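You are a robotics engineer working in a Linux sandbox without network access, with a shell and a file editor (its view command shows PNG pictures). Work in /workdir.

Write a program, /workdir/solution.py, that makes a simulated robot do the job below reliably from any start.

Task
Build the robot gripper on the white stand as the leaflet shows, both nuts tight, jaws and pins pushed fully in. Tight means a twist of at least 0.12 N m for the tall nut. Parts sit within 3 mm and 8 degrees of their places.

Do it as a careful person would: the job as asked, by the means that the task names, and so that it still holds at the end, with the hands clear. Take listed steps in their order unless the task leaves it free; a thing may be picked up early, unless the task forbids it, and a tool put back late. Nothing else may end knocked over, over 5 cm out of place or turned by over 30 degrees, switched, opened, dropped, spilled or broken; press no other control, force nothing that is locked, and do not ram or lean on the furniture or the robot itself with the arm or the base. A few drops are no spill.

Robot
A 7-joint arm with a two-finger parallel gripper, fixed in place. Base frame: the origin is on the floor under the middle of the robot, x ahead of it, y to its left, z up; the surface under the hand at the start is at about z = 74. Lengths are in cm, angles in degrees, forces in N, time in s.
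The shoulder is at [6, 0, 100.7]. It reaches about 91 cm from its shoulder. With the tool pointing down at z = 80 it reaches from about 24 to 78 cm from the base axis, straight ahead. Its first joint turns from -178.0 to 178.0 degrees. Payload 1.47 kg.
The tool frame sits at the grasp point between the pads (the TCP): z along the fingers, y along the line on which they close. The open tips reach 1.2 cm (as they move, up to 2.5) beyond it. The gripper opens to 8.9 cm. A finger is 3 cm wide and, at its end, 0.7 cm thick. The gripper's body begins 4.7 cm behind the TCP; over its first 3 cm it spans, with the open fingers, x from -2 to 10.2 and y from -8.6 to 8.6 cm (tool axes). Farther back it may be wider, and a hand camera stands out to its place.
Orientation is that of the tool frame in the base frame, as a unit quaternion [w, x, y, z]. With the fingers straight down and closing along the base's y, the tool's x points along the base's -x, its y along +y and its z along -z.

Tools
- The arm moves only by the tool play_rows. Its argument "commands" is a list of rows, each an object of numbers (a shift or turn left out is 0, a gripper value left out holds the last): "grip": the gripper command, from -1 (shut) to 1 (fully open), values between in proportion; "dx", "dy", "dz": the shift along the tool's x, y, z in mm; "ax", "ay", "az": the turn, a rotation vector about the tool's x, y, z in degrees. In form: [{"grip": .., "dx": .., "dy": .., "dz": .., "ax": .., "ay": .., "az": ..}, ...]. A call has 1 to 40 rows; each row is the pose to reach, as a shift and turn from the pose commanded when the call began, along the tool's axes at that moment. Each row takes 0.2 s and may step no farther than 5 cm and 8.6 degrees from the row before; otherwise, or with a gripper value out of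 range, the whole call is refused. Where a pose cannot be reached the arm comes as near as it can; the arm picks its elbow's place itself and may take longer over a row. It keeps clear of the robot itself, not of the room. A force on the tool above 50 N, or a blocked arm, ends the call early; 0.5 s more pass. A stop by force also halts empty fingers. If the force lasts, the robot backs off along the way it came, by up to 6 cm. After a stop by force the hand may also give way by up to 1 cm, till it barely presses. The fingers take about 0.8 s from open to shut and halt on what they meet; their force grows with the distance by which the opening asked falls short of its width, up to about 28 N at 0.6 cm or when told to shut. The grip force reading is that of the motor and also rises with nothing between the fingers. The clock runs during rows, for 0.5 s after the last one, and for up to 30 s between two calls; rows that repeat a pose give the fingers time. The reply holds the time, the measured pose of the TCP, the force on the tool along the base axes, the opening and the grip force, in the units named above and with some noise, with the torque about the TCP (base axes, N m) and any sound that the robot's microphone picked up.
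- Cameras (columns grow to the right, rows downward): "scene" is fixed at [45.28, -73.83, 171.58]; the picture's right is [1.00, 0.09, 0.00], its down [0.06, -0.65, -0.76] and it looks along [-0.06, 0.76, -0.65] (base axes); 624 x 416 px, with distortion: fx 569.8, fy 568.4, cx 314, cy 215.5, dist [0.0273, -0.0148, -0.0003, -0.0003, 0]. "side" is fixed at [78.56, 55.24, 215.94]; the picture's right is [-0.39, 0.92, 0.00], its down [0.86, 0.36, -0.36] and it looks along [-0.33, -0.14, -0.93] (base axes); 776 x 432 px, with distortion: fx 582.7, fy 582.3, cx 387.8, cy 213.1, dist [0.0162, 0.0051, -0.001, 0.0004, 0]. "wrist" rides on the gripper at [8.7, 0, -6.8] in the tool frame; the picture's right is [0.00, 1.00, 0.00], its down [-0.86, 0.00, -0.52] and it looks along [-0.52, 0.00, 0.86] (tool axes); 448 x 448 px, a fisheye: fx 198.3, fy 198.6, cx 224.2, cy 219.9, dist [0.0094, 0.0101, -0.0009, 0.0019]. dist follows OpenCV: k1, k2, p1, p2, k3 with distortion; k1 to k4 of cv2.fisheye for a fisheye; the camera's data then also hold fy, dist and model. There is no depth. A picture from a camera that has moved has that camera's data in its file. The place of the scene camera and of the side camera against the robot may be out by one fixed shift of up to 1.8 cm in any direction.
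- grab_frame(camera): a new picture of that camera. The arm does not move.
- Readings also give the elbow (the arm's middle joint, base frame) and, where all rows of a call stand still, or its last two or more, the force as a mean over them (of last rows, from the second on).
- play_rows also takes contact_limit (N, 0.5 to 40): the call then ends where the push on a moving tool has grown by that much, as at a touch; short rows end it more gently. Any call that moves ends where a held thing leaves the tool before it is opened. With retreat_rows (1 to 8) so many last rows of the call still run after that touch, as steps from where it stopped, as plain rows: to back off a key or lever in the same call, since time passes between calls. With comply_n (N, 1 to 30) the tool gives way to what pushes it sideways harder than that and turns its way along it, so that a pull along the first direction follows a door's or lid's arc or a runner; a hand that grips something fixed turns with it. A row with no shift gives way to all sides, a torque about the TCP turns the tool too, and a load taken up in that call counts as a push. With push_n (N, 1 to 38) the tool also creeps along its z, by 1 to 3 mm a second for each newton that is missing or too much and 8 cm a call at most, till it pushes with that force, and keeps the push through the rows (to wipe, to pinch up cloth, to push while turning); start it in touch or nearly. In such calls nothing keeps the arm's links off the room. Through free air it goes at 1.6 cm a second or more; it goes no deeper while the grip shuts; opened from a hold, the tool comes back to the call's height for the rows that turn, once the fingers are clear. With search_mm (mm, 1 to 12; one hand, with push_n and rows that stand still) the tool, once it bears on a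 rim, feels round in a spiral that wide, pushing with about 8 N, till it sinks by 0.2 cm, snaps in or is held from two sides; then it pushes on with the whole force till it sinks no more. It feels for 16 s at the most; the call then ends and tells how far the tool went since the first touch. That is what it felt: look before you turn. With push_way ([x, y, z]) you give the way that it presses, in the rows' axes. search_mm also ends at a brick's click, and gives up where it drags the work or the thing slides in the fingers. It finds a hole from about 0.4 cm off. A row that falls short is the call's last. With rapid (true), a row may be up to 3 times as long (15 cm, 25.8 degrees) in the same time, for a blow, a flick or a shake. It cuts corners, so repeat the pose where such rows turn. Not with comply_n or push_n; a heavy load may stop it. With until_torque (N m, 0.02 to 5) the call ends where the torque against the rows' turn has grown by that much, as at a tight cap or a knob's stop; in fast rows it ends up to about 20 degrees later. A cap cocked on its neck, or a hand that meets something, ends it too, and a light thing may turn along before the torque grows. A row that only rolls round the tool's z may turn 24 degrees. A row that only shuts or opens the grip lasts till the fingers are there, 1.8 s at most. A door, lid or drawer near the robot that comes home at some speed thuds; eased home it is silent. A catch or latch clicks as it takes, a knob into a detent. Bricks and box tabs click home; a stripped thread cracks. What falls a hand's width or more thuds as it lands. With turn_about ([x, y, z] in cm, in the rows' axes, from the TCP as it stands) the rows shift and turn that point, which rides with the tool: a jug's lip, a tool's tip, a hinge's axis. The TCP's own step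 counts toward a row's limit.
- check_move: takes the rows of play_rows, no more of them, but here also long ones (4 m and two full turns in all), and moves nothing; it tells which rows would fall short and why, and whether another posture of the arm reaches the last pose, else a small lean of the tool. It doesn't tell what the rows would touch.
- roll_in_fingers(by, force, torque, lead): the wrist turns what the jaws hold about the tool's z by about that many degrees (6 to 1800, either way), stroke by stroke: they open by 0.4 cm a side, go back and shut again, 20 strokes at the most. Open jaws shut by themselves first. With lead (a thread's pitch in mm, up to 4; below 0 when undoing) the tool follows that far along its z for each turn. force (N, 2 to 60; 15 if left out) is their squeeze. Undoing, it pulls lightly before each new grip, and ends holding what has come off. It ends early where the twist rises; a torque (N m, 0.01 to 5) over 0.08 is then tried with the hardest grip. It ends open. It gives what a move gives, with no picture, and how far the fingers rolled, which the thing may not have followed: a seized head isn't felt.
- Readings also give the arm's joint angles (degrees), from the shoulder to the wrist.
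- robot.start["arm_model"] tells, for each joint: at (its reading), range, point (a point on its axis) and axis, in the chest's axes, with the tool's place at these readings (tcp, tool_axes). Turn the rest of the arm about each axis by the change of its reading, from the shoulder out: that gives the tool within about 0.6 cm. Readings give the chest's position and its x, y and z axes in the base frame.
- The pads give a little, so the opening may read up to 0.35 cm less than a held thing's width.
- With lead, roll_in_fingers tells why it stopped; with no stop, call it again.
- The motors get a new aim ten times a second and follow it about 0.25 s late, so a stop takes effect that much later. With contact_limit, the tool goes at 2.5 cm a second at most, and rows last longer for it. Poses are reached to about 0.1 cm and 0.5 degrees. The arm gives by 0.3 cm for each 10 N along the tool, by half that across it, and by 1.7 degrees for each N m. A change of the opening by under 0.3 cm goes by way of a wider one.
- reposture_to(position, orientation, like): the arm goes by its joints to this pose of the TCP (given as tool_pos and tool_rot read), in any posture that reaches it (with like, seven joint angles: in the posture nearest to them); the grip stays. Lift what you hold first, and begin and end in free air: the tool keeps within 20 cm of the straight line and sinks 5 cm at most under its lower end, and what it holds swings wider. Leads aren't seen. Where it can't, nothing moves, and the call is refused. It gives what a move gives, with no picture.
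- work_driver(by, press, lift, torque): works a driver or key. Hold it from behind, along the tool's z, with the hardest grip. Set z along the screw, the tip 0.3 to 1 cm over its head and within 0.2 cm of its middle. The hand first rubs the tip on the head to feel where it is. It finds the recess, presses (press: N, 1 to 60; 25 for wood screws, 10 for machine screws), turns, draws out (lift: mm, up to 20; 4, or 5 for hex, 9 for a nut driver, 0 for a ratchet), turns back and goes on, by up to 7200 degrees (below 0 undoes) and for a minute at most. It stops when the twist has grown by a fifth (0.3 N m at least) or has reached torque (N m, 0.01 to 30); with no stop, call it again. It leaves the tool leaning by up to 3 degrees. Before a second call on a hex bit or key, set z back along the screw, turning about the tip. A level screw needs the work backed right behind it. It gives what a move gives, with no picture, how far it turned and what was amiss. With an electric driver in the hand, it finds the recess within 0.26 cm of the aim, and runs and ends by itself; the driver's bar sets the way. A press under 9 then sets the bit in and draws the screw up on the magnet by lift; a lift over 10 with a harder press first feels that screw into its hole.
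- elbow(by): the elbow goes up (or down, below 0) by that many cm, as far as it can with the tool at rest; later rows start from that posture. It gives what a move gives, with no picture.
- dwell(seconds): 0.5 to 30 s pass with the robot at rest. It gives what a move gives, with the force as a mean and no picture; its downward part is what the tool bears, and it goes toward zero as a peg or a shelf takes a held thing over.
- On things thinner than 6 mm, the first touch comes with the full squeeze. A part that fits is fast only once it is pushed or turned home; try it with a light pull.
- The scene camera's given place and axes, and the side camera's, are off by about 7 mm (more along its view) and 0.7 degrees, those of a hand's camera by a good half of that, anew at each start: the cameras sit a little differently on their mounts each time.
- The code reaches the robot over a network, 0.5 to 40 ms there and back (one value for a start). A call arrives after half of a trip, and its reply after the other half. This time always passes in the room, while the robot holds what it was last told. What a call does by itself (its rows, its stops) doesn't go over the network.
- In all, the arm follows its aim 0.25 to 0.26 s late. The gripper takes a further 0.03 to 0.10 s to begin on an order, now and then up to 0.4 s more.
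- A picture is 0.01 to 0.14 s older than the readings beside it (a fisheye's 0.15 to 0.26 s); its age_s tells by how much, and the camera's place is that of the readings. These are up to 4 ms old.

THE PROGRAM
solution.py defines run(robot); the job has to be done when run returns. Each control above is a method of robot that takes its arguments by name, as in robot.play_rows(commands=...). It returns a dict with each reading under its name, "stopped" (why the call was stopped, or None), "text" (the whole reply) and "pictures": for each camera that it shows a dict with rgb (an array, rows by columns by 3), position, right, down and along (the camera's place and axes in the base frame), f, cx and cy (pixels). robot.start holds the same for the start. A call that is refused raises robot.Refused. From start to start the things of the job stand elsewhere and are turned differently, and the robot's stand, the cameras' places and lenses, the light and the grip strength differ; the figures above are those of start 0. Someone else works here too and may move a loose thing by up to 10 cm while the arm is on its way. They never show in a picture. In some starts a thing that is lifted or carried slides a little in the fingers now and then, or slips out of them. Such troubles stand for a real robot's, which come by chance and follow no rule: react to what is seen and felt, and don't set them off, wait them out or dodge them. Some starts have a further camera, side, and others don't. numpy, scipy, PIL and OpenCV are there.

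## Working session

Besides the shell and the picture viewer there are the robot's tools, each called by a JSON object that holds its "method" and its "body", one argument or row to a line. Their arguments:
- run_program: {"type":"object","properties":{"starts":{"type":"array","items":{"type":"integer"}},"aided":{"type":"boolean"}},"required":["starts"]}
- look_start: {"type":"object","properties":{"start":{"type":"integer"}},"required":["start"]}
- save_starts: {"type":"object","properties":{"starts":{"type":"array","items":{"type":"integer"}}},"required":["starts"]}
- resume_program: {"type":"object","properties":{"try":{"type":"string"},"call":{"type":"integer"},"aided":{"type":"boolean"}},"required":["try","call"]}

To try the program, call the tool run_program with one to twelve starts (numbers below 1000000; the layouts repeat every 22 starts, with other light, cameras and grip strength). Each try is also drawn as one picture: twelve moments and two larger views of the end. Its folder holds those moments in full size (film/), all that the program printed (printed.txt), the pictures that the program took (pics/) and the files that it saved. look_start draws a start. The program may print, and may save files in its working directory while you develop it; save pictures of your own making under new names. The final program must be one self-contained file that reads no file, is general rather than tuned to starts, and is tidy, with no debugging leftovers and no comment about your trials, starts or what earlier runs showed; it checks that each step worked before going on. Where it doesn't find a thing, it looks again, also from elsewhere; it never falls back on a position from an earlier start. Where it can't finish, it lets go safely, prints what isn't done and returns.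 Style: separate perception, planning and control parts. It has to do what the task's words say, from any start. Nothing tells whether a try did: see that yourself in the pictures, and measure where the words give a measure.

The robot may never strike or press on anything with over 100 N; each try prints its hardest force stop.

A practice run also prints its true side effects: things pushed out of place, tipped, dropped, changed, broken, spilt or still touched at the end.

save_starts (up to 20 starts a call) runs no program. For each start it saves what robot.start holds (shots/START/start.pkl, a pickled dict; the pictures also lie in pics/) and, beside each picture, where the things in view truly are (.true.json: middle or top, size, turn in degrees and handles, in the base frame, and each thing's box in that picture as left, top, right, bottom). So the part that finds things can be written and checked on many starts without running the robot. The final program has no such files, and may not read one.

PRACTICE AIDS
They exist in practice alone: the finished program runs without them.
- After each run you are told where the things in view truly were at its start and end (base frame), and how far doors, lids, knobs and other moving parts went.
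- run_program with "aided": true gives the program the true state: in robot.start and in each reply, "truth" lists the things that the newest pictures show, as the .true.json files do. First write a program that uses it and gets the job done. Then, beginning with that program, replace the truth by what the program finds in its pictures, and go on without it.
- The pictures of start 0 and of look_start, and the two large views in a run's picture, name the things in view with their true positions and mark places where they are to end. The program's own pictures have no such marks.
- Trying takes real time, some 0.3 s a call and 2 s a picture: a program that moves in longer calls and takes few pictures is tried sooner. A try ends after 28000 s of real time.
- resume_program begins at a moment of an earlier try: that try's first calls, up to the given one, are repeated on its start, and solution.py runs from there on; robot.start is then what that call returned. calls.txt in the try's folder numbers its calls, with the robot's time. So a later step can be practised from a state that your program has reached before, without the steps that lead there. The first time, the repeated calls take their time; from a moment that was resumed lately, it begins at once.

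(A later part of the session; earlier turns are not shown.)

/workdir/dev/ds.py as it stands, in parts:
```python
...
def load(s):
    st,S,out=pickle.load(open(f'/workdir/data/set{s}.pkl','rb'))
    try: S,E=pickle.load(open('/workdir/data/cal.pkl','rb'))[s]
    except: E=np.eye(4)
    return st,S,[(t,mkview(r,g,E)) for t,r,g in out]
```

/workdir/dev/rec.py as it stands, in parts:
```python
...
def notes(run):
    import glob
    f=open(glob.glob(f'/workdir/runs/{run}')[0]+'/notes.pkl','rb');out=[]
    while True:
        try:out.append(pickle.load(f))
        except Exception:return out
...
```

```bash
cd /workdir; cat src/42_eyes.py src/32_steps.py
```

```text
class Eyes:
    """Takes the hand's camera about and keeps the scene up to date."""

    def __init__(self, hand):
        self.hand, self.arm, self.kinematics, self.scene = hand, hand.arm, hand.kinematics, hand.scene
        self.ruled_out = {kind: [] for kind in KINDS.values()}      # places of false sightings

    def look_from(self, poses):
        views = []
        for pose in poses:
            try:
                self.hand.fly_to(pose, OPEN_GAP)
            except Mishap as mishap:
                note("noview", str(mishap))
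                if self.arm.reading["stopped"]:
                    raise
                continue
            views.append(self.arm.picture())
        if len(views) < 2:
            raise Mishap("the place is out of the camera's reach")
        return views

    def look_at(self, point, **options):
        poses = viewpoints(self.kinematics, Obstacles(self.scene), point, **options)
        return self.look_from(poses[::-1] if self.arm.joints[6] > 0 else poses)

    def survey(self):
        """Measures the stand and the camera's mount, and finds the leaflet and the parts."""
        scene = self.scene
        wide = self.look_from(survey_poses(self.kinematics, scene.stand))
        bench = refine(BENCH, find_stand_roughly(wide)[0], wide, (8, 6, 5, 4, 3, 3))
        scene.stand, self.arm.grey = levelled(bench), mat_grey(wide, bench)
        for view in wide:
            view.grey = self.arm.grey
        scene.leaflet = find_leaflet(wide, scene.stand)
        close = [view for slant in (12, 46)
                 for view in self.look_at(apply(scene.stand, 2 * Z), slant=slant, count=4, distance=19)]
        stand = refine(STAND, bench, close, (6, 5, 4, 4))
        (stand, *_), self.arm.camera_error = calibrate(
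            [(STAND, stand), *((mat, bench) for mat in MATS)], wide + close, (6, 5, 4, 3, 3, 2, 2, 1.5, 1.5))
        scene.stand = shift(0, 0, 0.05) @ levelled(stand)
        scene.leaflet = find_leaflet(wide, scene.stand)
        fit = Finder(STAND_KIND, close, scene).evidence(stand)
        note("stand", fit.edges, fit.colour, fit.shown)
        if fit.edges < 0.25:
            raise Mishap("the stand does not show clearly")
        self.spot_missing(wide + close[4:])
        return True

    def spot_missing(self, views, parts=None):
        for part in parts or self.scene.parts:
            if part.pose is None and (fit := spot(part.kind, views, self.scene, self.ruled_out[part.kind])):
                part.pose = fit.pose
                note("spot", part.kind.name, fit.edges, fit.colour, things=[(part.kind.name, fit.pose)])

    def seek(self, part):
        """Looks for a missing part round its last known place, and then all over the table."""
        if part.last_seen is not None:
            self.spot_missing(self.look_at(np.r_[part.last_seen[:2], TABLE_Z + 1], count=4, distance=25), [part])
            part.last_seen = None
        if part.pose is None:
            offset = shift(*CHANCE.uniform(-5, 5, 2), CHANCE.uniform(-3, 0))
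            views = self.look_from(survey_poses(self.kinematics, self.scene.stand @ offset))
            note("resurvey", views=views)
            self.spot_missing(views)
            if part.pose is None:
                self.ruled_out[part.kind].clear()
                for other in self.scene.loose():
                    other.lose()
                self.spot_missing(views)
        if part.pose is None:
            raise Mishap(f"the {part.kind.name} is nowhere to be seen")

    def review(self, views, point, *trusted):
        """Follows up the loose parts round a point that are no longer where they were. Returns
        whether there were any."""
        moved = []
        for part in self.scene.loose():
            if part not in trusted and np.linalg.norm((part.middle - point)[:2]) < 16:
                if chosen := best_views(views, part.middle, 2):
                    finder = Finder(part.kind, chosen, self.scene, part)
                    fit = finder.evidence(part.pose)
                    if fit.quality < 0.3: note("review", part.kind.name, fit.edges, fit.colour, fit.shown, things=[(part.kind.name, part.pose)])
                    if fit.shown > 0.6 and fit.quality < ABSENT_QUALITY:
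                        moved.append(part)
        for part in moved:
            part.lose()
        if moved:
            self.spot_missing(views, moved)
        return bool(moved)

    def locate(self, part):
        """Measures a loose part's pose from near by. One that keeps showing unclearly, and is
        found nowhere else, is accepted in the end."""
        if part.pose is None:
            self.seek(part)
        kind, place = part.kind, apply(part.pose, part.kind.mark)
        views = self.look_at(part.middle, count=4 if part.doubts else 3)
        self.review(views, place, part)
        finder = Finder(kind, views, self.scene, part)
        fit = finder.search(place, 0.5, usual_lean(kind), [part.pose])
        if fit.edges < SURE_EDGES * kind.crispness and fit.colour > -0.5:
            note("unsure", part.kind.name, fit.edges, fit.colour, things=[(part.kind.name, fit.pose)])
            fit = finder.search(place, 1.3, 60, [fit.pose])
        note("locate", part.kind.name, fit.edges, fit.colour, *separation(fit.pose, part.pose), views=views, things=[(part.kind.name, fit.pose)])
        if fit.quality < LEAST_QUALITY or fit.edges < (LEAST_EDGES - 0.05 * part.doubts) * kind.crispness:
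            part.lose()
            part.doubts += fit.quality > LEAST_QUALITY
            self.ruled_out[kind].append(place)
            self.spot_missing(views, [part])
            raise Mishap(f"the {kind.name} is not where it was seen")
        part.pose = fit.pose
        self.ruled_out[kind].clear()

    def confirm(self, part):
        """Makes sure with one more picture that a part still lies where it was measured."""
        view = self.arm.picture()
        fit = Finder(part.kind, [view], self.scene, part).evidence(part.pose)
        note("before", fit.edges, fit.colour, fit.shown, views=[view], things=[(part.kind.name, part.pose)])
        least = (0.33 - 0.06 * part.doubts) * part.kind.crispness
        if fit.shown > 0.5 and max(fit.edges, fit.quality) < least:
            part.doubts += fit.quality > ABSENT_QUALITY
            raise Mishap(f"the {part.kind.name} has been moved")

    def follow_held(self):
        """Looks whether the held part has slid in the fingers, and allows for that."""
        hand, view = self.hand, self.arm.picture()
        pose = slide_in_fingers(hand.held.kind, self.arm.measured @ hand.in_hand, view, self.scene)
        note("ready", self.arm.gap, views=[view], things=[(hand.held.kind.name, self.arm.measured @ hand.in_hand)])
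        if pose is not None:
            note("slid", *separation(pose, self.arm.measured @ hand.in_hand), things=[(hand.held.kind.name, pose)])
            hand.in_hand = inverse(self.arm.measured) @ pose

    def inspect(self, step, part):
        """Finds a part at its seat or on its way there; if it is not there, it counts as missing."""
        scene, solid = self.scene, part.kind.solid
        middle = apply(step.seat_in(scene), solid.middle)
        views = self.look_at(middle, slant=step.slant)
        part.pose = None
        self.follow_fitted(views)
        finder, seat = Finder(part.kind, views, scene), step.seat_in(scene)
        guess = max(finder.fits(step.poses_on_way(scene)), key=lambda fit: fit.score).pose
        fit = max((finder.evidence(refine(solid, pose, views, hidden_by=finder.others))
                   for pose in (seat, guess)), key=lambda fit: fit.score)
        part.pose = fit.pose
        note("check", fit.edges, fit.colour, fit.shown, np.array(step.misfit(part, scene)), views=views, things=[(step.kind, fit.pose)])
        if fit.quality < ABSENT_QUALITY or fit.edges < ABSENT_EDGES:
            part.lose()
        self.review(views, middle, part)

    def follow_fitted(self, views):
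        """Measures anew the fitted parts that can slide, and those on which others are to sit."""
        scene = self.scene
        needed = {step.support for step in STEPS if step.title not in scene.fitted}
        for step in STEPS:
            part = scene.fitted.get(step.title)
            if part and step.tail:
                self._follow_slide(step, views)
            elif part and step.title in needed and not step.support:
                pose = refine(part.kind.solid, part.pose, views, (2, 2, 1.5), LEVEL_ONLY, scene.things(part))
                note("support", step.title, (inverse(part.pose) @ pose)[:3, 3], rotation_vector(inverse(part.pose) @ pose)[2], things=[(step.kind, pose)])
                part.pose = pose

    def _follow_slide(self, step, views):
        """Finds how far out a jaw or a pin stands, and moves what rides on it along."""
        scene = self.scene
        stack = [scene.fitted[title] for title in step.stack(scene)]
        inward = step.misfit(stack[0], scene)[0] - np.arange(-0.25, 2.0, 0.05)
        moves = shift(inward[:, None] * step.way_in(scene))
        merits = -0.03 * np.abs(inward)
        for part in stack:
            fits = Finder(part.kind, views, scene, *stack).fits(moves @ part.pose)
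            merits += np.array([fit.quality for fit in fits]) / len(stack)
        for part in stack:
            part.pose = moves[merits.argmax()] @ part.pose
        note("slide", step.title, step.misfit(stack[0], scene)[0], merits.max(), things=[(step.kind, stack[0].pose)])

    def audit(self):
        """A last look at the gripper. Steps whose parts are not in place count as not done."""
        scene = self.scene
        views = self.look_at(scene.fitted["jaw guide"].middle + 3 * Z, slant=45, count=4, distance=18)
        self.follow_fitted(views)
        for step in STEPS:
            part = scene.fitted.get(step.title)
            if part and step.kind in ("jaw", "finger", "pin", "pad"):
                fit = Finder(part.kind, views, scene, part).evidence(part.pose)
                note("audit", step.title, fit.edges, fit.colour, fit.shown, np.array(step.misfit(part, scene)), views=views[:4 * (step is STEPS[-1])], things=[(step.kind, part.pose)])
                if fit.quality < ABSENT_QUALITY:
                    for title in step.stack(scene):
                        scene.fitted.pop(title).lose()
        return True
@dataclass(eq=False)
class Step:
    """One step of the leaflet: a part goes to its seat, which is given in the frame of the part
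    that an earlier step has fitted, or else in the stand's."""
    title: str
    kind: str
    seat: np.ndarray
    travel: float                  # from where the part may first touch to where it is let go
    support: str = None
    way: tuple = (0, 0, -1)        # the direction in which it goes in
    push: float = 8.0
    drop: float = 0.0              # how far from its seat it is let go
    screwed: bool = False
    tail: tuple = None             # where to push a part that has to be fully in
    slant: float = 42              # from how far off the vertical the result is best seen

    def seat_in(self, scene):
        return self._base(scene) @ self.seat

    def way_in(self, scene):
        return rotate(self._base(scene), np.array(self.way, float))

    def misfit(self, part, scene):
        """How far a part is short of its seat, how far beside its way there, and how far turned."""
        seat, way = self.seat_in(scene), self.way_in(scene)
        offset = apply(seat, part.kind.solid.middle) - part.middle
        return (offset @ way, np.linalg.norm(np.cross(offset, way)),
                attitude_difference(part.kind, part.pose, seat))

    def is_seated(self, part, scene):
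        short, beside, turned = self.misfit(part, scene)
        return -0.3 < short < (0.7 if self.tail else 0.25) and beside < 0.3 and turned < 8

    def is_near(self, part, scene):
        """Whether a part is, or was when last seen, so near its seat that it may be in it."""
        if part.pose is not None:
            return self.has_begun(part, scene)
        return (part.last_seen is not None
                and np.linalg.norm((part.last_seen - self.seat_in(scene)[:3, 3])[:2]) < 5)

    def has_begun(self, part, scene):
        """Whether a part is on its way in."""
        short, beside, turned = self.misfit(part, scene)
        return -0.5 < short < self.travel + self.drop - 0.3 and beside < 0.4 and turned < 15

    def poses_on_way(self, scene):
        """The poses that the part goes through, from its seat outward."""
        shorts = np.arange(0, self.travel + self.drop + 0.2, 0.3)
        return shift(-shorts[:, None] * self.way_in(scene)) @ self.seat_in(scene)

    def squared(self, pose, scene):
        """The seat, moved sideways as far as a measured pose is, and on the studs also turned so."""
        kind, seat = KINDS[self.kind], self.seat_in(scene)
        pose = min(equivalents(kind, pose), key=lambda pose: separation(pose, seat)[1])
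        yaw = rotation_vector(pose @ inverse(seat)) * Z * (self.support is None)
        middle = apply(seat, kind.solid.middle)
        return (shift((apply(pose, kind.solid.middle) - middle) * (1, 1, 0))
                @ turn_about(middle, yaw) @ seat)

    def stack(self, scene):
        """The titles of this step and of the finished ones whose parts ride on its part."""
        return [self.title] + [title for step in STEPS
                               if step.support == self.title and step.title in scene.fitted
                               for title in step.stack(scene)]

    def pushing_pose(self, kinematics, scene):
        """The pose in which the edge of the shut fingers touches the seated part from behind."""
        way = self.way_in(scene)
        touch = apply(self.seat_in(scene), self.tail)
        tool = frame(np.cross(Z, way), -Z, touch - 1.55 * way + (tip_reach(0) - 0.4) * Z)
        tools = np.array([tool, tool @ HALF_TURN])
        return tools[kinematics.postures(tools)[1].argmin()]

    def _base(self, scene):
        return scene.fitted[self.support].pose if self.support else scene.stand


HALF_TURN = turn(180 * Z)
PIN_SEAT = shift(0, 1.45, 0.85) @ turn(90 * X)
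JAW_TAIL, PIN_TAIL = (1.7, 0, 1.95), (0, 0, 4.1)
STEPS = (
    Step("adapter plate", "adapter", shift(0, 0, 0), 6.95),
    Step("gasket", "gasket", shift(0, 0, 1.1), 5.15, push=0, drop=0.7),
    Step("housing", "housing", shift(0, 0, 1.31), 5.65),
    Step("sensor", "sensor", shift(BOSS) @ shift(0, 0, 0.45), 1.72, "housing"),
    Step("spring", "spring", shift(0, 0, 0.6), 0.7, "housing", push=0, drop=2.3, slant=18),
    Step("piston", "piston", shift(0, 0, 2.2), 1.4, "housing", push=4, slant=25),
    Step("jaw guide", "guide", shift(0, 0, 4.94), 2.0),
    Step("front nut", "nut", shift(STUDS[0]) @ shift(0, 0, 5.6), 0.7, drop=0.65, screwed=True),
    Step("back nut", "nut", shift(STUDS[1]) @ shift(0, 0, 5.6), 0.7, drop=0.65, screwed=True),
    Step("right jaw", "jaw", shift(2.28, 0, 0.62), 3.7, "jaw guide", (-1, 0, 0), 14, tail=JAW_TAIL),
    Step("left jaw", "jaw", shift(-2.28, 0, 0.62) @ HALF_TURN, 3.7, "jaw guide", (1, 0, 0), 14,
         tail=JAW_TAIL),
    Step("right finger", "finger", shift(0, 0, 2.25), 1.75, "right jaw", push=12),
    Step("left finger", "finger", shift(0, 0, 2.25), 1.75, "left jaw", push=12),
    Step("right pin", "pin", PIN_SEAT, 2.5, "right finger", (0, 1, 0), 14, tail=PIN_TAIL),
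    Step("left pin", "pin", HALF_TURN @ PIN_SEAT, 2.5, "left finger", (0, -1, 0), 14, tail=PIN_TAIL),
    Step("right pad", "pad", shift(-0.45, 0, 4.6), 1.7, "right finger", push=14),
    Step("left pad", "pad", shift(-0.45, 0, 4.6), 1.7, "left finger", push=14))

STAND_OFF = 2.0
EASY_COST = 4.5
REGRASP_COST = 2.0
RELEASE_HEIGHTS = (0, 0.4, 0.8)


@dataclass
class Move:
    """What to do next: a part's transfer, to its seat or only to a better place on the table."""
    part: Part
    transfer: Transfer
    final: bool = False


class Planner:
    """Chooses the moves that bring the parts to their seats."""

    def __init__(self, kinematics, scene):
        self.kinematics, self.scene = kinematics, scene

    def part_for(self, step):
        """The part to use for a step: of two alike, the one nearer to the seat."""
        seat = step.seat_in(self.scene)[:3, 3]
        parts = [part for part in self.scene.parts
                 if part.kind.name == step.kind and part not in self.scene.fitted.values()]
        return min(parts, key=lambda part: -1 if part.pose is None else np.linalg.norm(part.middle - seat))

    def next_move(self, step, part):
        """The move that brings a step's part to its seat, or else one that prepares for that."""
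        seat_pose = step.seat_in(self.scene)
        if step.has_begun(part, self.scene):
            transfer = plan_transfer(self._source(part), self._seat(step, part))
            return transfer and Move(part, self._without_turning(part, transfer), True)
        for other in self._in_the_way(part, part.pose, 5 * Z) + self._in_the_way(
                part, seat_pose, -(step.travel + step.drop + 1) * step.way_in(self.scene)):
            if transfer := self.set_aside(other):
                return Move(other, transfer)
        source, seat = self._source(part), self._seat(step, part)
        direct = plan_transfer(source, seat)
        if direct and direct.cost < EASY_COST:
            return Move(part, direct, True)
        if transfer := self._set_ready(part, source, seat, direct.cost if direct else np.inf):
            return Move(part, transfer)
        if direct:
            return Move(part, direct, True)
        if transfer := self._turn_over(part, source, seat):
            return Move(part, transfer)

        def nearness(other):
            return min(np.linalg.norm(other.middle - place) for place in (part.middle, seat_pose[:3, 3]))

        for other in sorted(self.scene.loose(), key=nearness):
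            if other is not part and nearness(other) < 6 + other.kind.solid.reach:
                if transfer := self.set_aside(other):
                    return Move(other, transfer)
        return None

    def set_aside(self, part):
        """A transfer to a free spot that leaves the part as nearly upright as one grasp can."""
        return next(self._to_free_spots(part, self._source(part), part.kind.rests), None)

    def put_back(self, part, in_hand, width):
        """A hold with which the part in the hand can be left on a free spot."""
        choices = inverse(in_hand)[None], np.array([width]), np.zeros(1)
        places = self._free_poses(part, (*part.kind.rests, -in_hand[2, :3]))
        holds = (self._site(part, shift(height * Z) @ poses, choices=choices).hold(0)
                 for poses, height in product(places, RELEASE_HEIGHTS))
        return next(filter(None, holds), None)

    def will_be_walled_in(self, part):
        """Whether a part lies so near the stand that the growing gripper will hinder its taking."""
        if np.linalg.norm((part.middle - self.scene.stand[:3, 3])[:2]) > 10 + part.kind.solid.reach:
            return False
        later = Scene(self.scene.stand, self.scene.leaflet, [part])
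        planner = Planner(self.kinematics, later)
        now = planner.set_aside(part)
        last = max(index for index, step in enumerate(STEPS) if step.kind == part.kind.name)
        for step in STEPS[:last]:
            later.fitted[step.title] = Part(KINDS[step.kind], step.seat_in(later))
            later.parts.append(later.fitted[step.title])
        then = planner.set_aside(part)
        return now is not None and (then is None or then.cost > now.cost + 1)

    def _site(self, part, poses, **options):
        return Site(self.kinematics, Obstacles(self.scene, part), part.kind, poses, **options)

    def _source(self, part):
        return self._site(part, equivalents(part.kind, part.pose), misses=part.misses)

    def _seat(self, step, part):
        way = step.way_in(self.scene)
        poses = equivalents(part.kind, shift(-step.drop * way) @ step.seat_in(self.scene))
        site = self._site(part, poses, way=-(step.travel + STAND_OFF) * way,
                          steepest=1 if step.screwed else 50)
        if step.screwed:
            site.costs[np.abs(site.grasps[:, 0, 3]) > 0.01] = np.inf
        return site

    @staticmethod
    def _without_turning(part, transfer):
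        """The transfer with the part taken from the same side as it is left."""
        leave = transfer.leave
        pose = shift(part.middle - apply(leave.part, part.kind.solid.middle)) @ leave.part
        return replace(transfer, take=replace(leave, part=pose, tool=pose @ inverse(leave.part) @ leave.tool))

    def _free_poses(self, part, rests):
        spots = list(free_spots(self.kinematics, self.scene, part, 2))
        return [resting_poses(part.kind, rest, spot, self.scene.stand)
                for rest, spot in product(rests, spots)]

    def _to_free_spots(self, part, source, rests, limit=np.inf):
        """Transfers that leave a part on a free spot, each in a clearly different way."""
        for poses in self._free_poses(part, rests) if source.is_open() else ():
            while len(poses) and (transfer := self._to_poses(part, source, poses, limit)):
                yield transfer
                poses = poses[[attitude_difference(part.kind, pose, transfer.leave.part) > 70
                               for pose in poses]]

    def _to_poses(self, part, source, poses, limit):
        """A transfer to one of some poses or, if that allows a much better grasp, to just over it."""
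        best = None
        for height in RELEASE_HEIGHTS:
            best = plan_transfer(source, self._site(part, shift(height * Z) @ poses), limit) or best
            limit = min(limit, best.cost if best else np.inf) - 1.2
            if limit < 3:
                break
        return best

    def _after(self, part, transfer):
        return self._site(part, equivalents(part.kind, settled(part.kind, transfer.leave.part, self.scene)))

    def _set_ready(self, part, source, seat, limit=np.inf):
        """A transfer to a free spot from where the part goes to its seat well under a cost limit."""
        transfers = self._to_free_spots(part, source, part.kind.rests[:1], limit + 1)
        return next((transfer for transfer in islice(transfers, 4)
                     if plan_transfer(self._after(part, transfer), seat, limit - REGRASP_COST)), None)

    def _turn_over(self, part, source, seat):
        """A transfer to a free spot from where one more sets the part ready."""
        transfers = self._to_free_spots(part, source, part.kind.rests)
        return next((transfer for transfer in islice(transfers, 12 if seat.is_open() else 0)
                     if self._set_ready(part, self._after(part, transfer), seat)), None)

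    def _in_the_way(self, part, pose, way):
        """The loose parts that this one would upset if it moved from a pose along a way."""
        points = apply(pose, part.kind.solid.points[:300]) + np.linspace(0.1, 1, 10)[:, None, None] * way
        return [other for other in self.scene.loose() if other is not part
                and np.linalg.norm((other.middle - pose[:3, 3])[:2]) < 14
                and other.kind.solid.distance(apply(inverse(other.pose), points)).min() < -0.08]
```

```bash
cd /workdir; cat src/11_shapes.py; grep STEP runs/012_start5/log.txt | head -12;  grep STEP runs/012_start3/log.txt | head -12; grep -m8 roll_in runs/012_start5/rec.txt | cut -c1-900
```

```text
# The stand's frame has its origin on top of the round platform, x to the right and y to the back
# (the yellow mark is in front). A part's frame is that of its place there, at its foot.
TABLE_Z = 74.0
TABLE_IN_STAND = -3.0
STUDS = ((0, -3.0, 0), (0, 3.0, 0))
BOSS = (3.6, -2.73, 0)

TABLE_TOP = Block(TABLE, (120, 70), [-4, -3], at=(0, 14.5, 0))
TABLE_RIM = apply(TABLE_TOP.pose, TABLE_TOP.ring(TABLE_IN_STAND, 1.0)[0])
STAND = Solid(
    Block(METAL, (12.4, 11.2), [-3.0, -2.0]),
    rod(METAL, 9.3, [-2.2, -0.75, (-0.6, -0.15)]),
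    rod(METAL, 8.9, [-1.0, 0]),
    *(rod(METAL, 0.57, [-0.2, 6.8, (6.95, -0.12)], at=at) for at in STUDS))
MATS = (Solid(Block(MAT, (28.9, 20.6), [-3.0, -2.2], at=(-25.05, 0.2, 0))),
        Solid(Block(MAT, (29.2, 25.1), [-3.0, -2.2], at=(25.17, -2.08, 0))))
MAT_RIMS = np.vstack([mat.rings[0][1][-1] for mat in MATS]) - 0.15 * Z
BENCH = Solid(*MATS[0].blocks, *MATS[1].blocks, STAND.blocks[0])
FIXTURES = (
    Solid(*(Block(MAT, (0.6, 6.6), [-2.2, -1.3], at=(x, 4.0, 0)) for x in (-25.7, -23.3))),
    Solid(Block(MAT, (2.0, 2.0), [-2.2, -0.9], at=(-28.0, -5.5, 0))),
    Solid(*(Block(MAT, (2.0, 0.6), [-2.2, -1.1], at=(x, -11.3, 0)) for x in (15.0, 21.0)),
          *(Block(MAT, (1.1, 0.6), [-2.2, -0.7], at=(x, -8.7, 0)) for x in (15.0, 21.0))),
    Solid(*(rod(MAT, 0.45, [-2.2, -1.4], at=(x, 5.5, 0)) for x in (29.0, 35.0))))
LEAFLET_LEAN = turn(-28.3 * X)
LEAFLET = Solid(
    Block(PAPER, (42.9, 0.4), [0, 31.4], axes=LEAFLET_LEAN),
    Block(PAPER, (42.9, 16.5), [0, 0.4], at=(0, 8.4, 0)))
ADAPTER = Solid(
    Block(BLACK, (5.6, 8.4), [0, 1.05], 1.3),
    rod(HOLE, 1.68, [0, 1.05]),
    *(rod(HOLE, 0.78, [0, 1.05], at=at) for at in STUDS))
GASKET = Solid(
    Block(BLUE, (4.8, 7.8), [0, 0.2], 0.6),
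    rod(HOLE, 1.6, [0, 0.2]),
    *(rod(HOLE, 0.72, [0, 0.2], at=at) for at in STUDS))
HOUSING = Solid(
    Block(METAL, (4.8, 7.8), [0, 3.6], 0.6),
    rod(METAL, 1.85, [0.2, 2.15], at=BOSS),
    rod(HOLE, 1.12, [0.45, 2.15], at=BOSS),
    rod(HOLE, 3.42, [0.6, 3.6]),
    *(rod(HOLE, 0.82, [0, 3.6], at=at) for at in STUDS))
SENSOR = Solid(
    rod(METAL, 1.0, [(0, -0.12), 0.12, 2.1]),
    rod(YELLOW, 1.48, [1.95, 4.23, (4.38, -0.12)]))
SPRING = Solid(
    rod(BLACK, 3.0, [0, 1.55]),
    rod(HOLE, 2.56, [0, 1.55]))
PISTON = Solid(
    rod(BRASS, 3.18, [(0, -0.15), 0.15, 0.9, (1.0, -0.07)]),
    rod(METAL, 1.18, [0.8, 3.25, (3.4, -0.15)]))
GUIDE = Solid(
    Block(SLATE, (11.2, 3.16), [0, 0.6]),
    Block(SLATE, (4.8, 7.8), [0, 0.6], 0.6),
    Block(SLATE, (8.6, 3.16), [0.2, 1.9]),
    Block(HOLE, (9.0, 1.56), [0.6, 1.9]),
    Block(HOLE, (9.0, 2.3), [0.6, 1.5]),
    rod(HOLE, 1.3, [0, 0.6]),
    *(rod(HOLE, 0.68, [0, 0.6], at=at) for at in STUDS))
NUT = Solid(
    rod(BRASS, 1.15, [0, 1.4]),
    rod(BRASS, 1.6, [1.2, 2.52, (2.6, -0.05)]),
    rod(HOLE, 0.62, [0, 2.6]))
JAW = Solid(
    Block(METAL, (3.4, 2.2), [0, 0.75]),
    Block(METAL, (3.4, 1.4), [0.5, 1.7]),
    Block(METAL, (3.4, 2.2), [1.35, 2.25]),
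    Block(METAL, (1.2, 1.2), [2.1, 3.8, (4.0, -0.16)]),
    rod(HOLE, 0.6, [-0.6, 0.6], at=(0, 0, 3.1), axes=ALONG_Y))
FINGER = Solid(
    Block(BLACK, (2.2, 2.1), [0, 2.6]),
    Block(BLACK, (1.3, 2.1), [2.3, 4.6], at=(-0.45, 0, 0)),
    Block(BLACK, (0.7, 1.3), [4.4, 6.15, (6.3, -0.12)], at=(-0.45, 0, 0)),
    Block(HOLE, (1.3, 1.3), [(0, 0.15), 0.15, 1.85]),
    rod(HOLE, 0.7, [-1.05, 1.05], at=(0, 0, 0.85), axes=ALONG_Y))
PIN = Solid(
    rod(METAL, 0.45, [(0, -0.12), 0.15, 2.7]),
    rod(RED, 1.38, [2.5, 3.95, (4.1, -0.15)]))
PAD = Solid(
    Block(ORANGE, (2.0, 2.2), [0, 2.0], at=(-0.2, 0, 0)),
    Block(HOLE, (0.76, 1.36), [(0, 0.15), 0.15, 2.0]),
    Block(HOLE, (0.5, 2.0), [(-1.2, 0.7), -0.78], at=(0, 0, 1.0), axes=ALONG_X))


OPEN_GAP = 8.9
CAMERA_IN_TOOL = shift(8.65, 0, -6.82) @ turn(-31.15 * Y) @ turn(90 * Z)


def tip_reach(gap):
    """How far the fingertips lie beyond the TCP; the fingers swing on links 5.5 cm long."""
    return np.sqrt(5.5 ** 2 - (gap / 2 - 0.9) ** 2) - 2.97


def hand_boxes(gap):
    """The robot's hand as boxes in the tool frame, each a low and a high corner. Only the half
    at positive y is given, and the first box is the finger's plate."""
    finger = [(1.6, 0.7, 0.0, 4.3), (1.3, 1.05, 0.5, 4.3), (1.1, 1.5, 1.0, 5.0),
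              (1.0, 2.4, 3.8, 6.0), (1.0, 3.4, 5.2, 7.5), (0.7, 4.2, 7.0, 10.5)]
    tip = tip_reach(gap)
    boxes = [((-half, gap / 2, tip - end), (half, gap / 2 + thickness, tip - begin))
             for half, thickness, begin, end in finger]
    palm, body = ((-2.1, 0, -8), (2.1, 5.4, -4.7)), ((-5.9, 0, -15), (3.8, 5.4, -7.7))
    camera, stalk = ((7.3, 0, -10.4), (11.2, 1.7, -6)), ((3.8, 0, -13.5), (8, 0.7, -9))
    wrist = ((-4.5, 0, -30), (4.5, 4.5, -15))
    return np.array(boxes + [palm, body, camera, stalk, wrist], np.float32)


def box_points(box, spacing):
    """Points all through a box, its corners among them."""
    return lattice(*(np.linspace(a, b, 2 + int((b - a) / spacing)) for a, b in box.T)).reshape(-1, 3)
#18 c54 t65 cpu28 STEP -1 surveyed 280
#19 c54 t65 cpu31 STEP 0 adapter plate 280
#28 c93 t146 cpu33 STEP 1 gasket 280
#36 c133 t199 cpu35 STEP 2 housing 280
#45 c175 t256 cpu38 STEP 3 sensor 280
#55 c219 t313 cpu40 STEP 4 spring 280
#64 c258 t365 cpu45 STEP 5 piston 280
#74 c296 t416 cpu48 STEP 6 jaw guide 280
#83 c333 t468 cpu51 STEP 7 front nut 280
#18 c54 t66 cpu28 STEP -1 surveyed 286
#19 c54 t66 cpu30 STEP 0 adapter plate 286
#28 c92 t145 cpu32 STEP 1 gasket 286
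#36 c129 t194 cpu34 STEP 2 housing 286
#45 c169 t256 cpu36 STEP 3 sensor 286
#61 c243 t354 cpu41 STEP 4 spring 286
#70 c281 t403 cpu43 STEP 5 piston 286
#80 c321 t461 cpu47 STEP 6 jaw guide 286
#89 c363 t516 cpu52 STEP 7 front nut 292
362 roll_in_fingers {'by': 1800, 'force': 28, 'torque': 0.15, 'lead': 1.0} =>  clock: 566.6 | tool_pos: [43.14, 26.15, 87.04] | tool_rot: [-0.005, -0.501, 0.866, 0.002] | ft_force: [0.0, 0.3, 0.5] | mean force: [0.04, 0.09, 0.07] | torque: [0.0, 0.0, -0.02] | finger_gap: 2.58 | grip_force: 0.0 | joint angles: [25.0, 5.0, 10.2, 128.0, -0.8, 47.7, 155.6] | fingers rolled: 1050.0 | strokes: 7
364 roll_in_fingers {'by': 1800, 'force': 28, 'torque': 0.15, 'lead': 1.0} =>  clock: 626.5 | tool_pos: [43.13, 26.16, 86.78] | tool_rot: [-0.002, -0.495, 0.869, 0.0] | ft_force: [0.4, -0.4, 0.4] | mean force: [-0.13, 0.0, 0.11] | torque: [0.01, -0.01, 0.03] | finger_gap: 2.58 | grip_force: 0.0 | joint angles: [24.8, 5.0, 10.5, 128.6, -1.2, 46.7, 156.8] | fingers rolled: 900.0 | strokes: 6
386 roll_in_fingers {'by': 1800, 'force': 28, 'torque': 0.15, 'lead': 1.0} =>  clock: 729.0 | tool_pos: [43.11, 26.24, 86.81] | tool_rot: [0.003, 0.599, 0.801, -0.003] | ft_force: [0.1, -0.1, -0.5] | mean force: [0.11, 0.0, 0.24] | torque: [0.01, 0.02, -0.03] | finger_gap: 2.57 | grip_force: 0.0 | joint angles: [14.4, 5.3, 21.2, 128.5, -3.2, 46.9, -68.6] | fingers rolled: 733.0 | strokes: 8
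407 roll_in_fingers {'by': 1800, 'force': 28, 'torque': 0.15, 'lead': 1.0} =>  clock: 818.1 | tool_pos: [43.11, 26.18, 86.84] | tool_rot: [0.004, 0.998, 0.07, 0.001] | ft_force: [0.4, -0.4, -0.1] | mean force: [-0.06, 0.02, -0.05] | torque: [0.01, -0.01, 0.01] | finger_gap: 2.58 | grip_force: 0.1 | joint angles: [19.3, 5.0, 16.3, 128.6, -2.6, 46.7, 29.3] | fingers rolled: 759.0 | strokes: 7
429 roll_in_fingers {'by': 1800, 'force': 28, 'torque': 0.15, 'lead': 1.0} =>  clock: 904.6 | tool_pos: [43.09, 26.15, 86.79] | tool_rot: [-0.002, -0.558, 0.83, -0.009] | ft_force: [0.6, 0.0, 0.6] | mean force: [0.22, -0.05, -0.06] | torque: [-0.04, -0.02, 0.0] | finger_gap: 2.52 | grip_force: 0.2 | joint angles: [24.9, 5.0, 10.8, 128.5, -2.7, 46.9, 149.7] | fingers rolled: 840.0 | strokes: 7
451 roll_in_fingers {'by': 1800, 'force': 28, 'torque': 0.15, 'lead': 1.0} =>  clock: 996.2 | tool_pos: [43.14, 26.24, 86.82] | tool_rot: [-0.005, -0.555, 0.832, -0.006] | ft_force: [0.2, 0.2, 0.1] | mean force: [0.06, 0.3, 0.26] | torque: [0.03, -0.03, 0.0] | finger_gap: 2.49 | grip_force: 0.1 | joint angles: [24.9, 5.3, 10.7, 128.0, -2.3, 47.3, 149.8] | fingers rolled: 900.0 | strokes: 6
493 roll_in_fingers {'by': 1800, 'force': 28, 'torque': 0.15, 'lead': 1.0} =>  clock: 1105.1 | tool_pos: [43.14, 26.17, 86.57] | tool_rot: [0.002, -0.502, 0.865, -0.001] | ft_force: [-0.8, -0.3, -0.2] | mean force: [-0.06, -0.14, 0.01] | torque: [0.01, -0.04, -0.02] | finger_gap: 2.51 | grip_force: 0.1 | joint angles: [28.7, 4.9, 6.6, 129.1, -1.0, 45.9, 155.7] | fingers rolled: 870.0 | strokes: 7
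515 roll_in_fingers {'by': 1800, 'force': 28, 'torque': 0.15, 'lead': 1.0} =>  clock: 1207.3 | tool_pos: [43.12, 26.16, 86.73] | tool_rot: [0.001, 0.996, 0.087, 0.001] | ft_force: [-0.2, 0.3, 0.0] | mean force: [0.13, 0.11, 0.01] | torque: [-0.01, -0.02, -0.01] | finger_gap: 2.51 | grip_force: 0.0 | joint angles: [20.2, 5.0, 15.2, 128.9, -1.9, 46.3, 26.7] | fingers rolled: 830.0 | strokes: 8
```

```bash
cd /workdir; for s in 0 1 2 3 4 5 6 7 8 13 15; do echo "== $s grip $(grep -o 'grip_force: [0-9.]*' runs/010_start$s/rec.txt | awk '{if($2>m)m=$2}END{print m}')"; grep roll_in runs/010_start$s/rec.txt | head -8 | sed -E 's/\| tool_rot.*fingers rolled/ rolled/; s/roll_in_fingers \{[^}]*\}//' | cut -c1-330; done 2>&1 | head -90
```

```text
== 0 grip 28.8
389  =>  clock: 565.2 | tool_pos: [32.54, 36.76, 86.97]  rolled: 1060.0 | strokes: 7
390  =>  clock: 633.3 | tool_pos: [32.55, 36.82, 86.66]  rolled: 1080.0 | strokes: 7
391  =>  clock: 702.4 | tool_pos: [32.53, 36.72, 86.51]  rolled: 900.0 | strokes: 6
392  =>  clock: 769.0 | tool_pos: [32.54, 36.75, 86.36]  rolled: 900.0 | strokes: 6
393  => the twist at the wrist rose to the torque asked for clock: 803.7 | tool_pos: [32.56, 36.8, 86.47]  rolled: 184.0 | strokes: 4 | stopped: the twist at the wrist rose to the torque asked for
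438  =>  clock: 916.9 | tool_pos: [36.77, 41.0, 87.04]  rolled: 1070.0 | strokes: 7
439  =>  clock: 984.7 | tool_pos: [36.74, 41.02, 86.76]  rolled: 1070.0 | strokes: 7
440  =>  clock: 1053.1 | tool_pos: [36.76, 41.03, 86.53]  rolled: 900.0 | strokes: 7
== 1 grip 28.8
402  =>  clock: 570.9 | tool_pos: [44.01, 3.01, 86.91]  rolled: 1050.0 | strokes: 7
403  =>  clock: 639.0 | tool_pos: [43.97, 2.97, 86.69]  rolled: 1080.0 | strokes: 7
404  => it turns too hard, or the strokes slip, at about 0.15 N m clock: 675.2 | tool_pos: [44.01, 2.98, 86.66]  rolled: 246.0 | strokes: 4 | stopped: it turns too hard, or the strokes slip, at about 0.15 N m
405  => it turns too hard, or the strokes slip, at about 0.17 N m clock: 716.8 | tool_pos: [44.0, 3.06, 86.62]  rolled: 386.0 | strokes: 5 | stopped: it turns too hard, or the strokes slip, at about 0.17 N m
406  =>  clock: 780.8 | tool_pos: [44.04, 3.05, 86.49]  rolled: 940.0 | strokes: 6
431  =>  clock: 880.7 | tool_pos: [44.04, 3.02, 87.17]  rolled: 1050.0 | strokes: 7
432  => the twist at the wrist rose to the torque asked for clock: 922.5 | tool_pos: [44.04, 3.02, 87.16]  rolled: 207.0 | strokes: 5 | stopped: the twist at the wrist rose to the torque asked for
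479  =>  clock: 1035.3 | tool_pos: [49.99, 2.99, 87.0]  rolled: 1050.0 | strokes: 7
== 2 grip 28.7
437  =>  clock: 634.7 | tool_pos: [36.04, 33.23, 86.95]  rolled: 1050.0 | strokes: 7
438  =>  clock: 702.9 | tool_pos: [36.05, 33.27, 86.74]  rolled: 1080.0 | strokes: 7
439  =>  clock: 770.8 | tool_pos: [36.06, 33.34, 86.5]  rolled: 900.0 | strokes: 6
440  =>  clock: 844.5 | tool_pos: [36.04, 33.24, 86.38]  rolled: 816.0 | strokes: 7
441  =>  clock: 920.9 | tool_pos: [36.01, 33.22, 86.36]  rolled: 884.0 | strokes: 7
466  =>  clock: 1023.3 | tool_pos: [36.03, 33.15, 87.05]  rolled: 1050.0 | strokes: 7
467  => it turns too hard, or the strokes slip, at about 0.18 N m clock: 1058.0 | tool_pos: [36.09, 33.25, 86.91]  rolled: 209.0 | strokes: 4 | stopped: it turns too hard, or the strokes slip, at about 0.18 N m
468  => it turns too hard, or the strokes slip, at about 0.19 N m clock: 1108.0 | tool_pos: [36.06, 33.28, 86.82]  rolled: 313.0 | strokes: 7 | stopped: it turns too hard, or the strokes slip, at about 0.19 N m
== 3 grip 28.7
468  =>  clock: 680.7 | tool_pos: [39.61, 29.68, 87.19]  rolled: 1050.0 | strokes: 7
469  =>  clock: 748.8 | tool_pos: [39.65, 29.77, 86.96]  rolled: 1080.0 | strokes: 7
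470  =>  clock: 815.5 | tool_pos: [39.58, 29.71, 86.85]  rolled: 900.0 | strokes: 6
471  => it turns too hard, or the strokes slip, at about 0.19 N m clock: 853.1 | tool_pos: [39.61, 29.71, 86.87]  rolled: 194.0 | strokes: 4 | stopped: it turns too hard, or the strokes slip, at about 0.19 N m
472  => it turns too hard, or the strokes slip, at about 0.18 N m clock: 903.7 | tool_pos: [39.68, 29.73, 86.83]  rolled: 334.0 | strokes: 7 | stopped: it turns too hard, or the strokes slip, at about 0.18 N m
497  => it turns too hard, or the strokes slip, at about 0.18 N m clock: 961.0 | tool_pos: [39.56, 29.68, 87.22]  rolled: 179.0 | strokes: 4 | stopped: it turns too hard, or the strokes slip, at about 0.18 N m
498  => the twist at the wrist rose to the torque asked for clock: 988.1 | tool_pos: [39.6, 29.72, 87.2]  rolled: 169.0 | strokes: 4 | stopped: the twist at the wrist rose to the torque asked for
544  =>  clock: 1099.0 | tool_pos: [43.82, 33.91, 87.0]  rolled: 1060.0 | strokes: 7
== 4 grip 28.8
443  =>  clock: 645.1 | tool_pos: [39.59, 36.78, 86.93]  rolled: 1060.0 | strokes: 7
444  =>  clock: 713.2 | tool_pos: [39.61, 36.81, 86.67]  rolled: 1070.0 | strokes: 7
445  => the twist at the wrist rose to the torque asked for clock: 758.4 | tool_pos: [39.59, 36.79, 86.63]  rolled: 363.0 | strokes: 5 | stopped: the twist at the wrist rose to the torque asked for
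490  =>  clock: 874.6 | tool_pos: [43.82, 40.97, 87.08]  rolled: 1090.0 | strokes: 7
491  =>  clock: 942.8 | tool_pos: [43.81, 40.96, 86.72]  rolled: 1080.0 | strokes: 7
492  =>  clock: 1007.7 | tool_pos: [43.84, 41.06, 86.69]  rolled: 478.0 | strokes: 7
493  => it turns too hard, or the strokes slip, at about 0.15 N m clock: 1051.1 | tool_pos: [43.84, 41.01, 86.64]  rolled: 304.0 | strokes: 6 | stopped: it turns too hard, or the strokes slip, at about 0.15 N m
494  =>  clock: 1119.4 | tool_pos: [43.86, 41.03, 86.53]  rolled: 970.0 | strokes: 6
== 5 grip 24.6
425  =>  clock: 600.0 | tool_pos: [43.18, 26.2, 86.97]  rolled: 1050.0 | strokes: 7
426  =>  clock: 666.6 | tool_pos: [43.16, 26.25, 86.65]  rolled: 1080.0 | strokes: 7
427  =>  clock: 731.8 | tool_pos: [43.12, 26.2, 86.55]  rolled: 900.0 | strokes: 6
428  =>  clock: 792.7 | tool_pos: [43.16, 26.19, 86.54]  rolled: 530.0 | strokes: 8
429  => it turns too hard, or the strokes slip, at about 0.14 N m clock: 829.0 | tool_pos: [43.1, 26.17, 86.5]  rolled: 209.0 | strokes: 4 | stopped: it turns too hard, or the strokes slip, at about 0.14 N m
456  =>  clock: 924.5 | tool_pos: [43.15, 26.21, 87.17]  rolled: 1050.0 | strokes: 7
457  =>  clock: 988.8 | tool_pos: [43.09, 26.17, 87.1]  rolled: 900.0 | strokes: 6
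458  => it turns too hard, or the strokes slip, at about 0.15 N m clock: 1024.8 | tool_pos: [43.08, 26.19, 87.05]  rolled: 210.0 | strokes: 4 | stopped: it turns too hard, or the strokes slip, at about 0.15 N m
== 6 grip 28.7
586  =>  clock: 858.4 | tool_pos: [53.94, -17.02, 87.01]  rolled: 1070.0 | strokes: 7
587  =>  clock: 926.5 | tool_pos: [54.04, -16.97, 86.67]  rolled: 1080.0 | strokes: 7
588  => it turns too hard, or the strokes slip, at about 0.19 N m clock: 987.8 | tool_pos: [54.05, -16.92, 86.57]  rolled: 452.0 | strokes: 7 | stopped: it turns too hard, or the strokes slip, at about 0.19 N m
589  => the twist at the wrist rose to the torque asked for clock: 1028.8 | tool_pos: [54.0, -16.99, 86.51]  rolled: 433.0 | strokes: 5 | stopped: the twist at the wrist rose to the torque asked for
719  =>  clock: 1259.5 | tool_pos: [59.98, -17.02, 86.93]  rolled: 1090.0 | strokes: 7
720  =>  clock: 1327.6 | tool_pos: [60.01, -16.98, 86.67]  rolled: 1080.0 | strokes: 7
721  => it turns too hard, or the strokes slip, at about 0.17 N m clock: 1363.7 | tool_pos: [60.01, -16.98, 86.62]  rolled: 183.0 | strokes: 4 | stopped: it turns too hard, or the strokes slip, at about 0.17 N m
722  => it turns too hard, or the strokes slip, at about 0.19 N m clock: 1391.1 | tool_pos: [60.04, -17.03, 86.65]  rolled: 153.0 | strokes: 4 | stopped: it turns too hard, or the strokes slip, at about 0.19 N m
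== 7 grip 28.7
705  =>  clock: 968.0 | tool_pos: [36.05, 40.29, 87.0]  rolled: 1070.0 | strokes: 7
706  =>  clock: 1035.6 | tool_pos: [36.03, 40.3, 86.71]  rolled: 1070.0 | strokes: 7
707  => it turns too hard, or the strokes slip, at about 0.15 N m clock: 1081.8 | tool_pos: [36.08, 40.31, 86.63]  rolled: 250.0 | strokes: 6 | stopped: it turns too hard, or the strokes slip, at about 0.15 N m
708  => it turns too hard, or the strokes slip, at about 0.17 N m clock: 1107.7 | tool_pos: [36.03, 40.29, 86.55]  rolled: 94.0 | strokes: 4 | stopped: it turns too hard, or the strokes slip, at about 0.17 N m
709  =>  clock: 1166.5 | tool_pos: [36.04, 40.31, 86.4]  rolled: 890.0 | strokes: 6
734  =>  clock: 1264.6 | tool_pos: [36.03, 40.25, 87.09]  rolled: 1070.0 | strokes: 7
735  => it turns too hard, or the strokes slip, at about 0.17 N m clock: 1302.5 | tool_pos: [36.04, 40.3, 87.06]  rolled: 261.0 | strokes: 4 | stopped: it turns too hard, or the strokes slip, at about 0.17 N m
736  =>  clock: 1365.8 | tool_pos: [36.12, 40.3, 86.94]  rolled: 736.0 | strokes: 6
== 8 grip 28.8
434  =>  clock: 625.1 | tool_pos: [50.18, 26.1, 87.12]  rolled: 1060.0 | strokes: 7
435  =>  clock: 693.2 | tool_pos: [50.24, 26.22, 86.76]  rolled: 1080.0 | strokes: 7
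436  => it turns too hard, or the strokes slip, at about 0.18 N m clock: 746.0 | tool_pos: [50.22, 26.15, 86.68]  rolled: 428.0 | strokes: 5 | stopped: it turns too hard, or the strokes slip, at about 0.18 N m
437  => the twist at the wrist rose to the torque asked for clock: 771.5 | tool_pos: [50.17, 26.13, 86.67]  rolled: 93.0 | strokes: 4 | stopped: the twist at the wrist rose to the torque asked for
482  =>  clock: 884.8 | tool_pos: [54.5, 30.37, 86.99]  rolled: 1090.0 | strokes: 7
483  =>  clock: 952.9 | tool_pos: [54.48, 30.4, 86.63]  rolled: 1070.0 | strokes: 7
484  =>  clock: 1016.3 | tool_pos: [54.42, 30.41, 86.53]  rolled: 645.0 | strokes: 6
485  => the twist at the wrist rose to the torque asked for clock: 1043.4 | tool_pos: [54.53, 30.44, 86.47]  rolled: 194.0 | strokes: 4 | stopped: the twist at the wrist rose to the torque asked for
== 13 grip 25.6
510  =>  clock: 714.3 | tool_pos: [7.04, 44.01, 86.92]  rolled: 1050.0 | strokes: 7
511  =>  clock: 781.6 | tool_pos: [7.01, 43.95, 86.48]  rolled: 1080.0 | strokes: 7
512  =>  clock: 848.5 | tool_pos: [6.99, 44.0, 86.4]  rolled: 900.0 | strokes: 6
513  => it turns too hard, or the strokes slip, at about 0.18 N m clock: 914.4 | tool_pos: [7.01, 43.97, 86.37]  rolled: 508.0 | strokes: 7 | stopped: it turns too hard, or the strokes slip, at about 0.18 N m
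514  => the twist at the wrist rose to the torque asked for clock: 964.7 | tool_pos: [7.0, 43.99, 86.39]  rolled: 353.0 | strokes: 7 | stopped: the twist at the wrist rose to the torque asked for
561  =>  clock: 1078.4 | tool_pos: [7.01, 49.99, 87.08]  rolled: 1060.0 | strokes: 7
562  =>  clock: 1146.3 | tool_pos: [7.0, 50.05, 86.83]  rolled: 1070.0 | strokes: 7
563  => it turns too hard, or the strokes slip, at about 0.16 N m clock: 1180.8 | tool_pos: [7.01, 49.99, 86.77]  rolled: 183.0 | strokes: 4 | stopped: it turns too hard, or the strokes slip, at about 0.16 N m
```

```bash
cd /workdir; ls runs/010_start0 runs/012_start5; cat runs/010_start0/printed.txt | head -60 | cut -c1-400; ls runs
```

```text
runs/010_start0:
calls.txt
film
film.png
log.txt
notes.pkl
pics
printed.txt
rec.txt
solution.py

runs/012_start5:
calls.txt
film
film.png
log.txt
notes.pkl
pics
printed.txt
rec.txt
solution.py
003_start19
004_start19
005_start11
005_start6
006_start0
006_start10
006_start13
006_start14
006_start15
006_start17
006_start2
006_start20
006_start3
006_start7
006_start8
006_start9
007_start10
008_start10
008_start9
009_start10
010_start0
010_start1
010_start13
010_start15
010_start2
010_start3
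010_start4
010_start5
010_start6
010_start7
010_start8
011_start6
012_start3
012_start4
012_start5
```

```bash
cd /workdir/dev; cat > /tmp/a.py <<'E'
import rec,pickle,glob
for s in (3,4,5):
    f=open(f'/workdir/runs/012_start{s}/notes.pkl','rb');k=0
    for i in range(140):
        n=pickle.load(f)
        if n['tag'] in('ready','check','roll') and i>80:
            c=[x for x in n['truth'] or () if x['name']=='tall nut']
            print(s,i,n['tag'],n['n'],c); k+=1
            if k>4:break
E
PYTHONPATH=. python3 /tmp/a.py | cut -c1-420; sed -n 355,366p /workdir/runs/012_start5/calls.txt | cut -c1-200; grep -n "" /workdir/runs/012_start5/log.txt | sed -n 84,100p | cut -c1-200
```

```text
355 497.6 s grab_frame
356 499.2 s play_rows
357 501.1 s play_rows
358 502.2 s play_rows
359 503.8 s play_rows
360 505.1 s play_rows
361 505.8 s play_rows
362 566.6 s roll_in_fingers
363 567.3 s play_rows
364 626.5 s roll_in_fingers
365 628.8 s play_rows
366 629.9 s dwell
84:#83 c333 t468 cpu51 STEP 7 front nut 280
85:#84 c342 t479 cpu52 locate nut 0.70 0.86 0.02 3.22 TRUE[ -5.72 -18.28  -0.85] tilt 0/0
86:#85 c342 t479 cpu52 plan nut True 0.11 1.60 0.00 0.00
87:#86 c348 t486 cpu52 before 0.70 0.69 1.00 TRUE[ -5.72 -18.28  -0.85] tilt 0/0
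88:#87 c350 t489 cpu52 shut 1.65 1.60 [-0.02 -0.02 -0.06] [-0.3, 0.1, 0.2]
89:#88 c355 t498 cpu53 ready 1.65 TRUE[ 15.85 -36.76 -11.96] tilt 0/0
90:#89 c358 t502 cpu53 in True 0.00 [0.4, 0.3, 0.9]
91:#90 c359 t504 cpu53 push 0.00 [-1.7, -1.0, 6.8] None
92:#91 c362 t567 cpu53 roll 1050.00 None [ 0.02 -0.02  0.07]
93:#92 c364 t626 cpu53 roll 900.00 None [ 0.01 -0.01 -0.19]
94:#93 c373 t637 cpu53 torques [ 0.01  0.05  0.01 -0.02 -0.02  0.05 -0.01 -0.01]
95:#94 c375 t642 cpu53 stroke 0.05 [0.3, -0.2, -0.5] 24.40 1.63
96:#95 c383 t650 cpu53 torques [ 0.   -0.02 -0.01  0.01  0.04 -0.02 -0.03 -0.03]
97:#96 c383 t650 cpu53 twist 0.02 0.01
98:#97 c386 t729 cpu53 roll 733.00 None [-0.01  0.07 -0.16]
99:#98 c394 t737 cpu53 torques [ 0.02  0.01 -0.02 -0.01  0.02  0.01 -0.01 -0.01]
100:#99 c396 t742 cpu53 stroke -0.04 [-1.8, -1.1, 0.0] 24.10 1.66Traceback (most recent call last):
  File "/tmp/a.py", line 1, in <module>
    import rec,pickle,glob
  File "/workdir/dev/rec.py", line 3, in <module>
    import lib,pickle,time,resource,numpy as np,cv2,copy
  File "/workdir/dev/lib.py", line 10, in <module>
    import cv2
ModuleNotFoundError: No module named 'cv2'
```

```bash
cd /workdir/dev; echo $PYTHONPATH; cp /tmp/a.py a_.py; python3 a_.py | cut -c1-420
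```

```text
3 85 ready 347 [{'name': 'tall nut', 'centre': [53.0, 22.8, 76.1], 'size': [1.6, 1.6, 2.6], 'yaw': -131.0, 'tilt': 0, 'foot_top_z': [74.8, 77.4]}]
3 88 check 363 [{'name': 'tall nut', 'centre': [53.0, 22.8, 76.1], 'size': [1.6, 1.6, 2.6], 'yaw': -131.0, 'tilt': 0, 'foot_top_z': [74.8, 77.4]}]
3 94 ready 385 [{'name': 'tall nut', 'centre': [39.6, 29.7, 87.1], 'size': [1.6, 1.6, 2.6], 'yaw': -108.0, 'tilt': 0, 'foot_top_z': [85.8, 88.4]}]
3 97 roll 392 [{'name': 'tall nut', 'centre': [39.6, 29.7, 87.1], 'size': [1.6, 1.6, 2.6], 'yaw': -108.0, 'tilt': 0, 'foot_top_z': [85.8, 88.4]}]
3 98 roll 394 [{'name': 'tall nut', 'centre': [39.6, 29.7, 87.1], 'size': [1.6, 1.6, 2.6], 'yaw': -108.0, 'tilt': 0, 'foot_top_z': [85.8, 88.4]}]
4 83 ready 357 [{'name': 'tall nut', 'centre': [62.6, 12.6, 76.1], 'size': [1.6, 1.6, 2.6], 'yaw': 159.0, 'tilt': 0, 'foot_top_z': [74.8, 77.4]}]
4 86 check 375 [{'name': 'tall nut', 'centre': [62.6, 12.6, 76.1], 'size': [1.6, 1.6, 2.6], 'yaw': 159.0, 'tilt': 0, 'foot_top_z': [74.8, 77.4]}]
4 92 ready 397 [{'name': 'tall nut', 'centre': [39.6, 36.8, 87.2], 'size': [1.6, 1.6, 2.6], 'yaw': -167.0, 'tilt': 0, 'foot_top_z': [85.9, 88.5]}]
4 95 roll 404 [{'name': 'tall nut', 'centre': [39.6, 36.8, 87.2], 'size': [1.6, 1.6, 2.6], 'yaw': -167.0, 'tilt': 0, 'foot_top_z': [85.9, 88.5]}]
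4 96 roll 406 [{'name': 'tall nut', 'centre': [39.6, 36.8, 87.2], 'size': [1.6, 1.6, 2.6], 'yaw': -167.0, 'tilt': 0, 'foot_top_z': [85.9, 88.5]}]
5 82 check 333 [{'name': 'tall nut', 'centre': [58.9, -10.6, 75.3], 'size': [1.6, 1.6, 2.6], 'yaw': 163.0, 'tilt': 0, 'foot_top_z': [74.0, 76.6]}]
5 88 ready 355 [{'name': 'tall nut', 'centre': [58.9, -10.6, 75.3], 'size': [1.6, 1.6, 2.6], 'yaw': 163.0, 'tilt': 0, 'foot_top_z': [74.0, 76.6]}]
5 91 roll 362 [{'name': 'tall nut', 'centre': [58.9, -10.6, 75.3], 'size': [1.6, 1.6, 2.6], 'yaw': 163.0, 'tilt': 0, 'foot_top_z': [74.0, 76.6]}]
5 92 roll 364 [{'name': 'tall nut', 'centre': [58.9, -10.6, 75.3], 'size': [1.6, 1.6, 2.6], 'yaw': 163.0, 'tilt': 0, 'foot_top_z': [74.0, 76.6]}]
5 97 roll 386 [{'name': 'tall nut', 'centre': [58.9, -10.6, 75.3], 'size': [1.6, 1.6, 2.6], 'yaw': 163.0, 'tilt': 0, 'foot_top_z': [74.0, 76.6]}]
```

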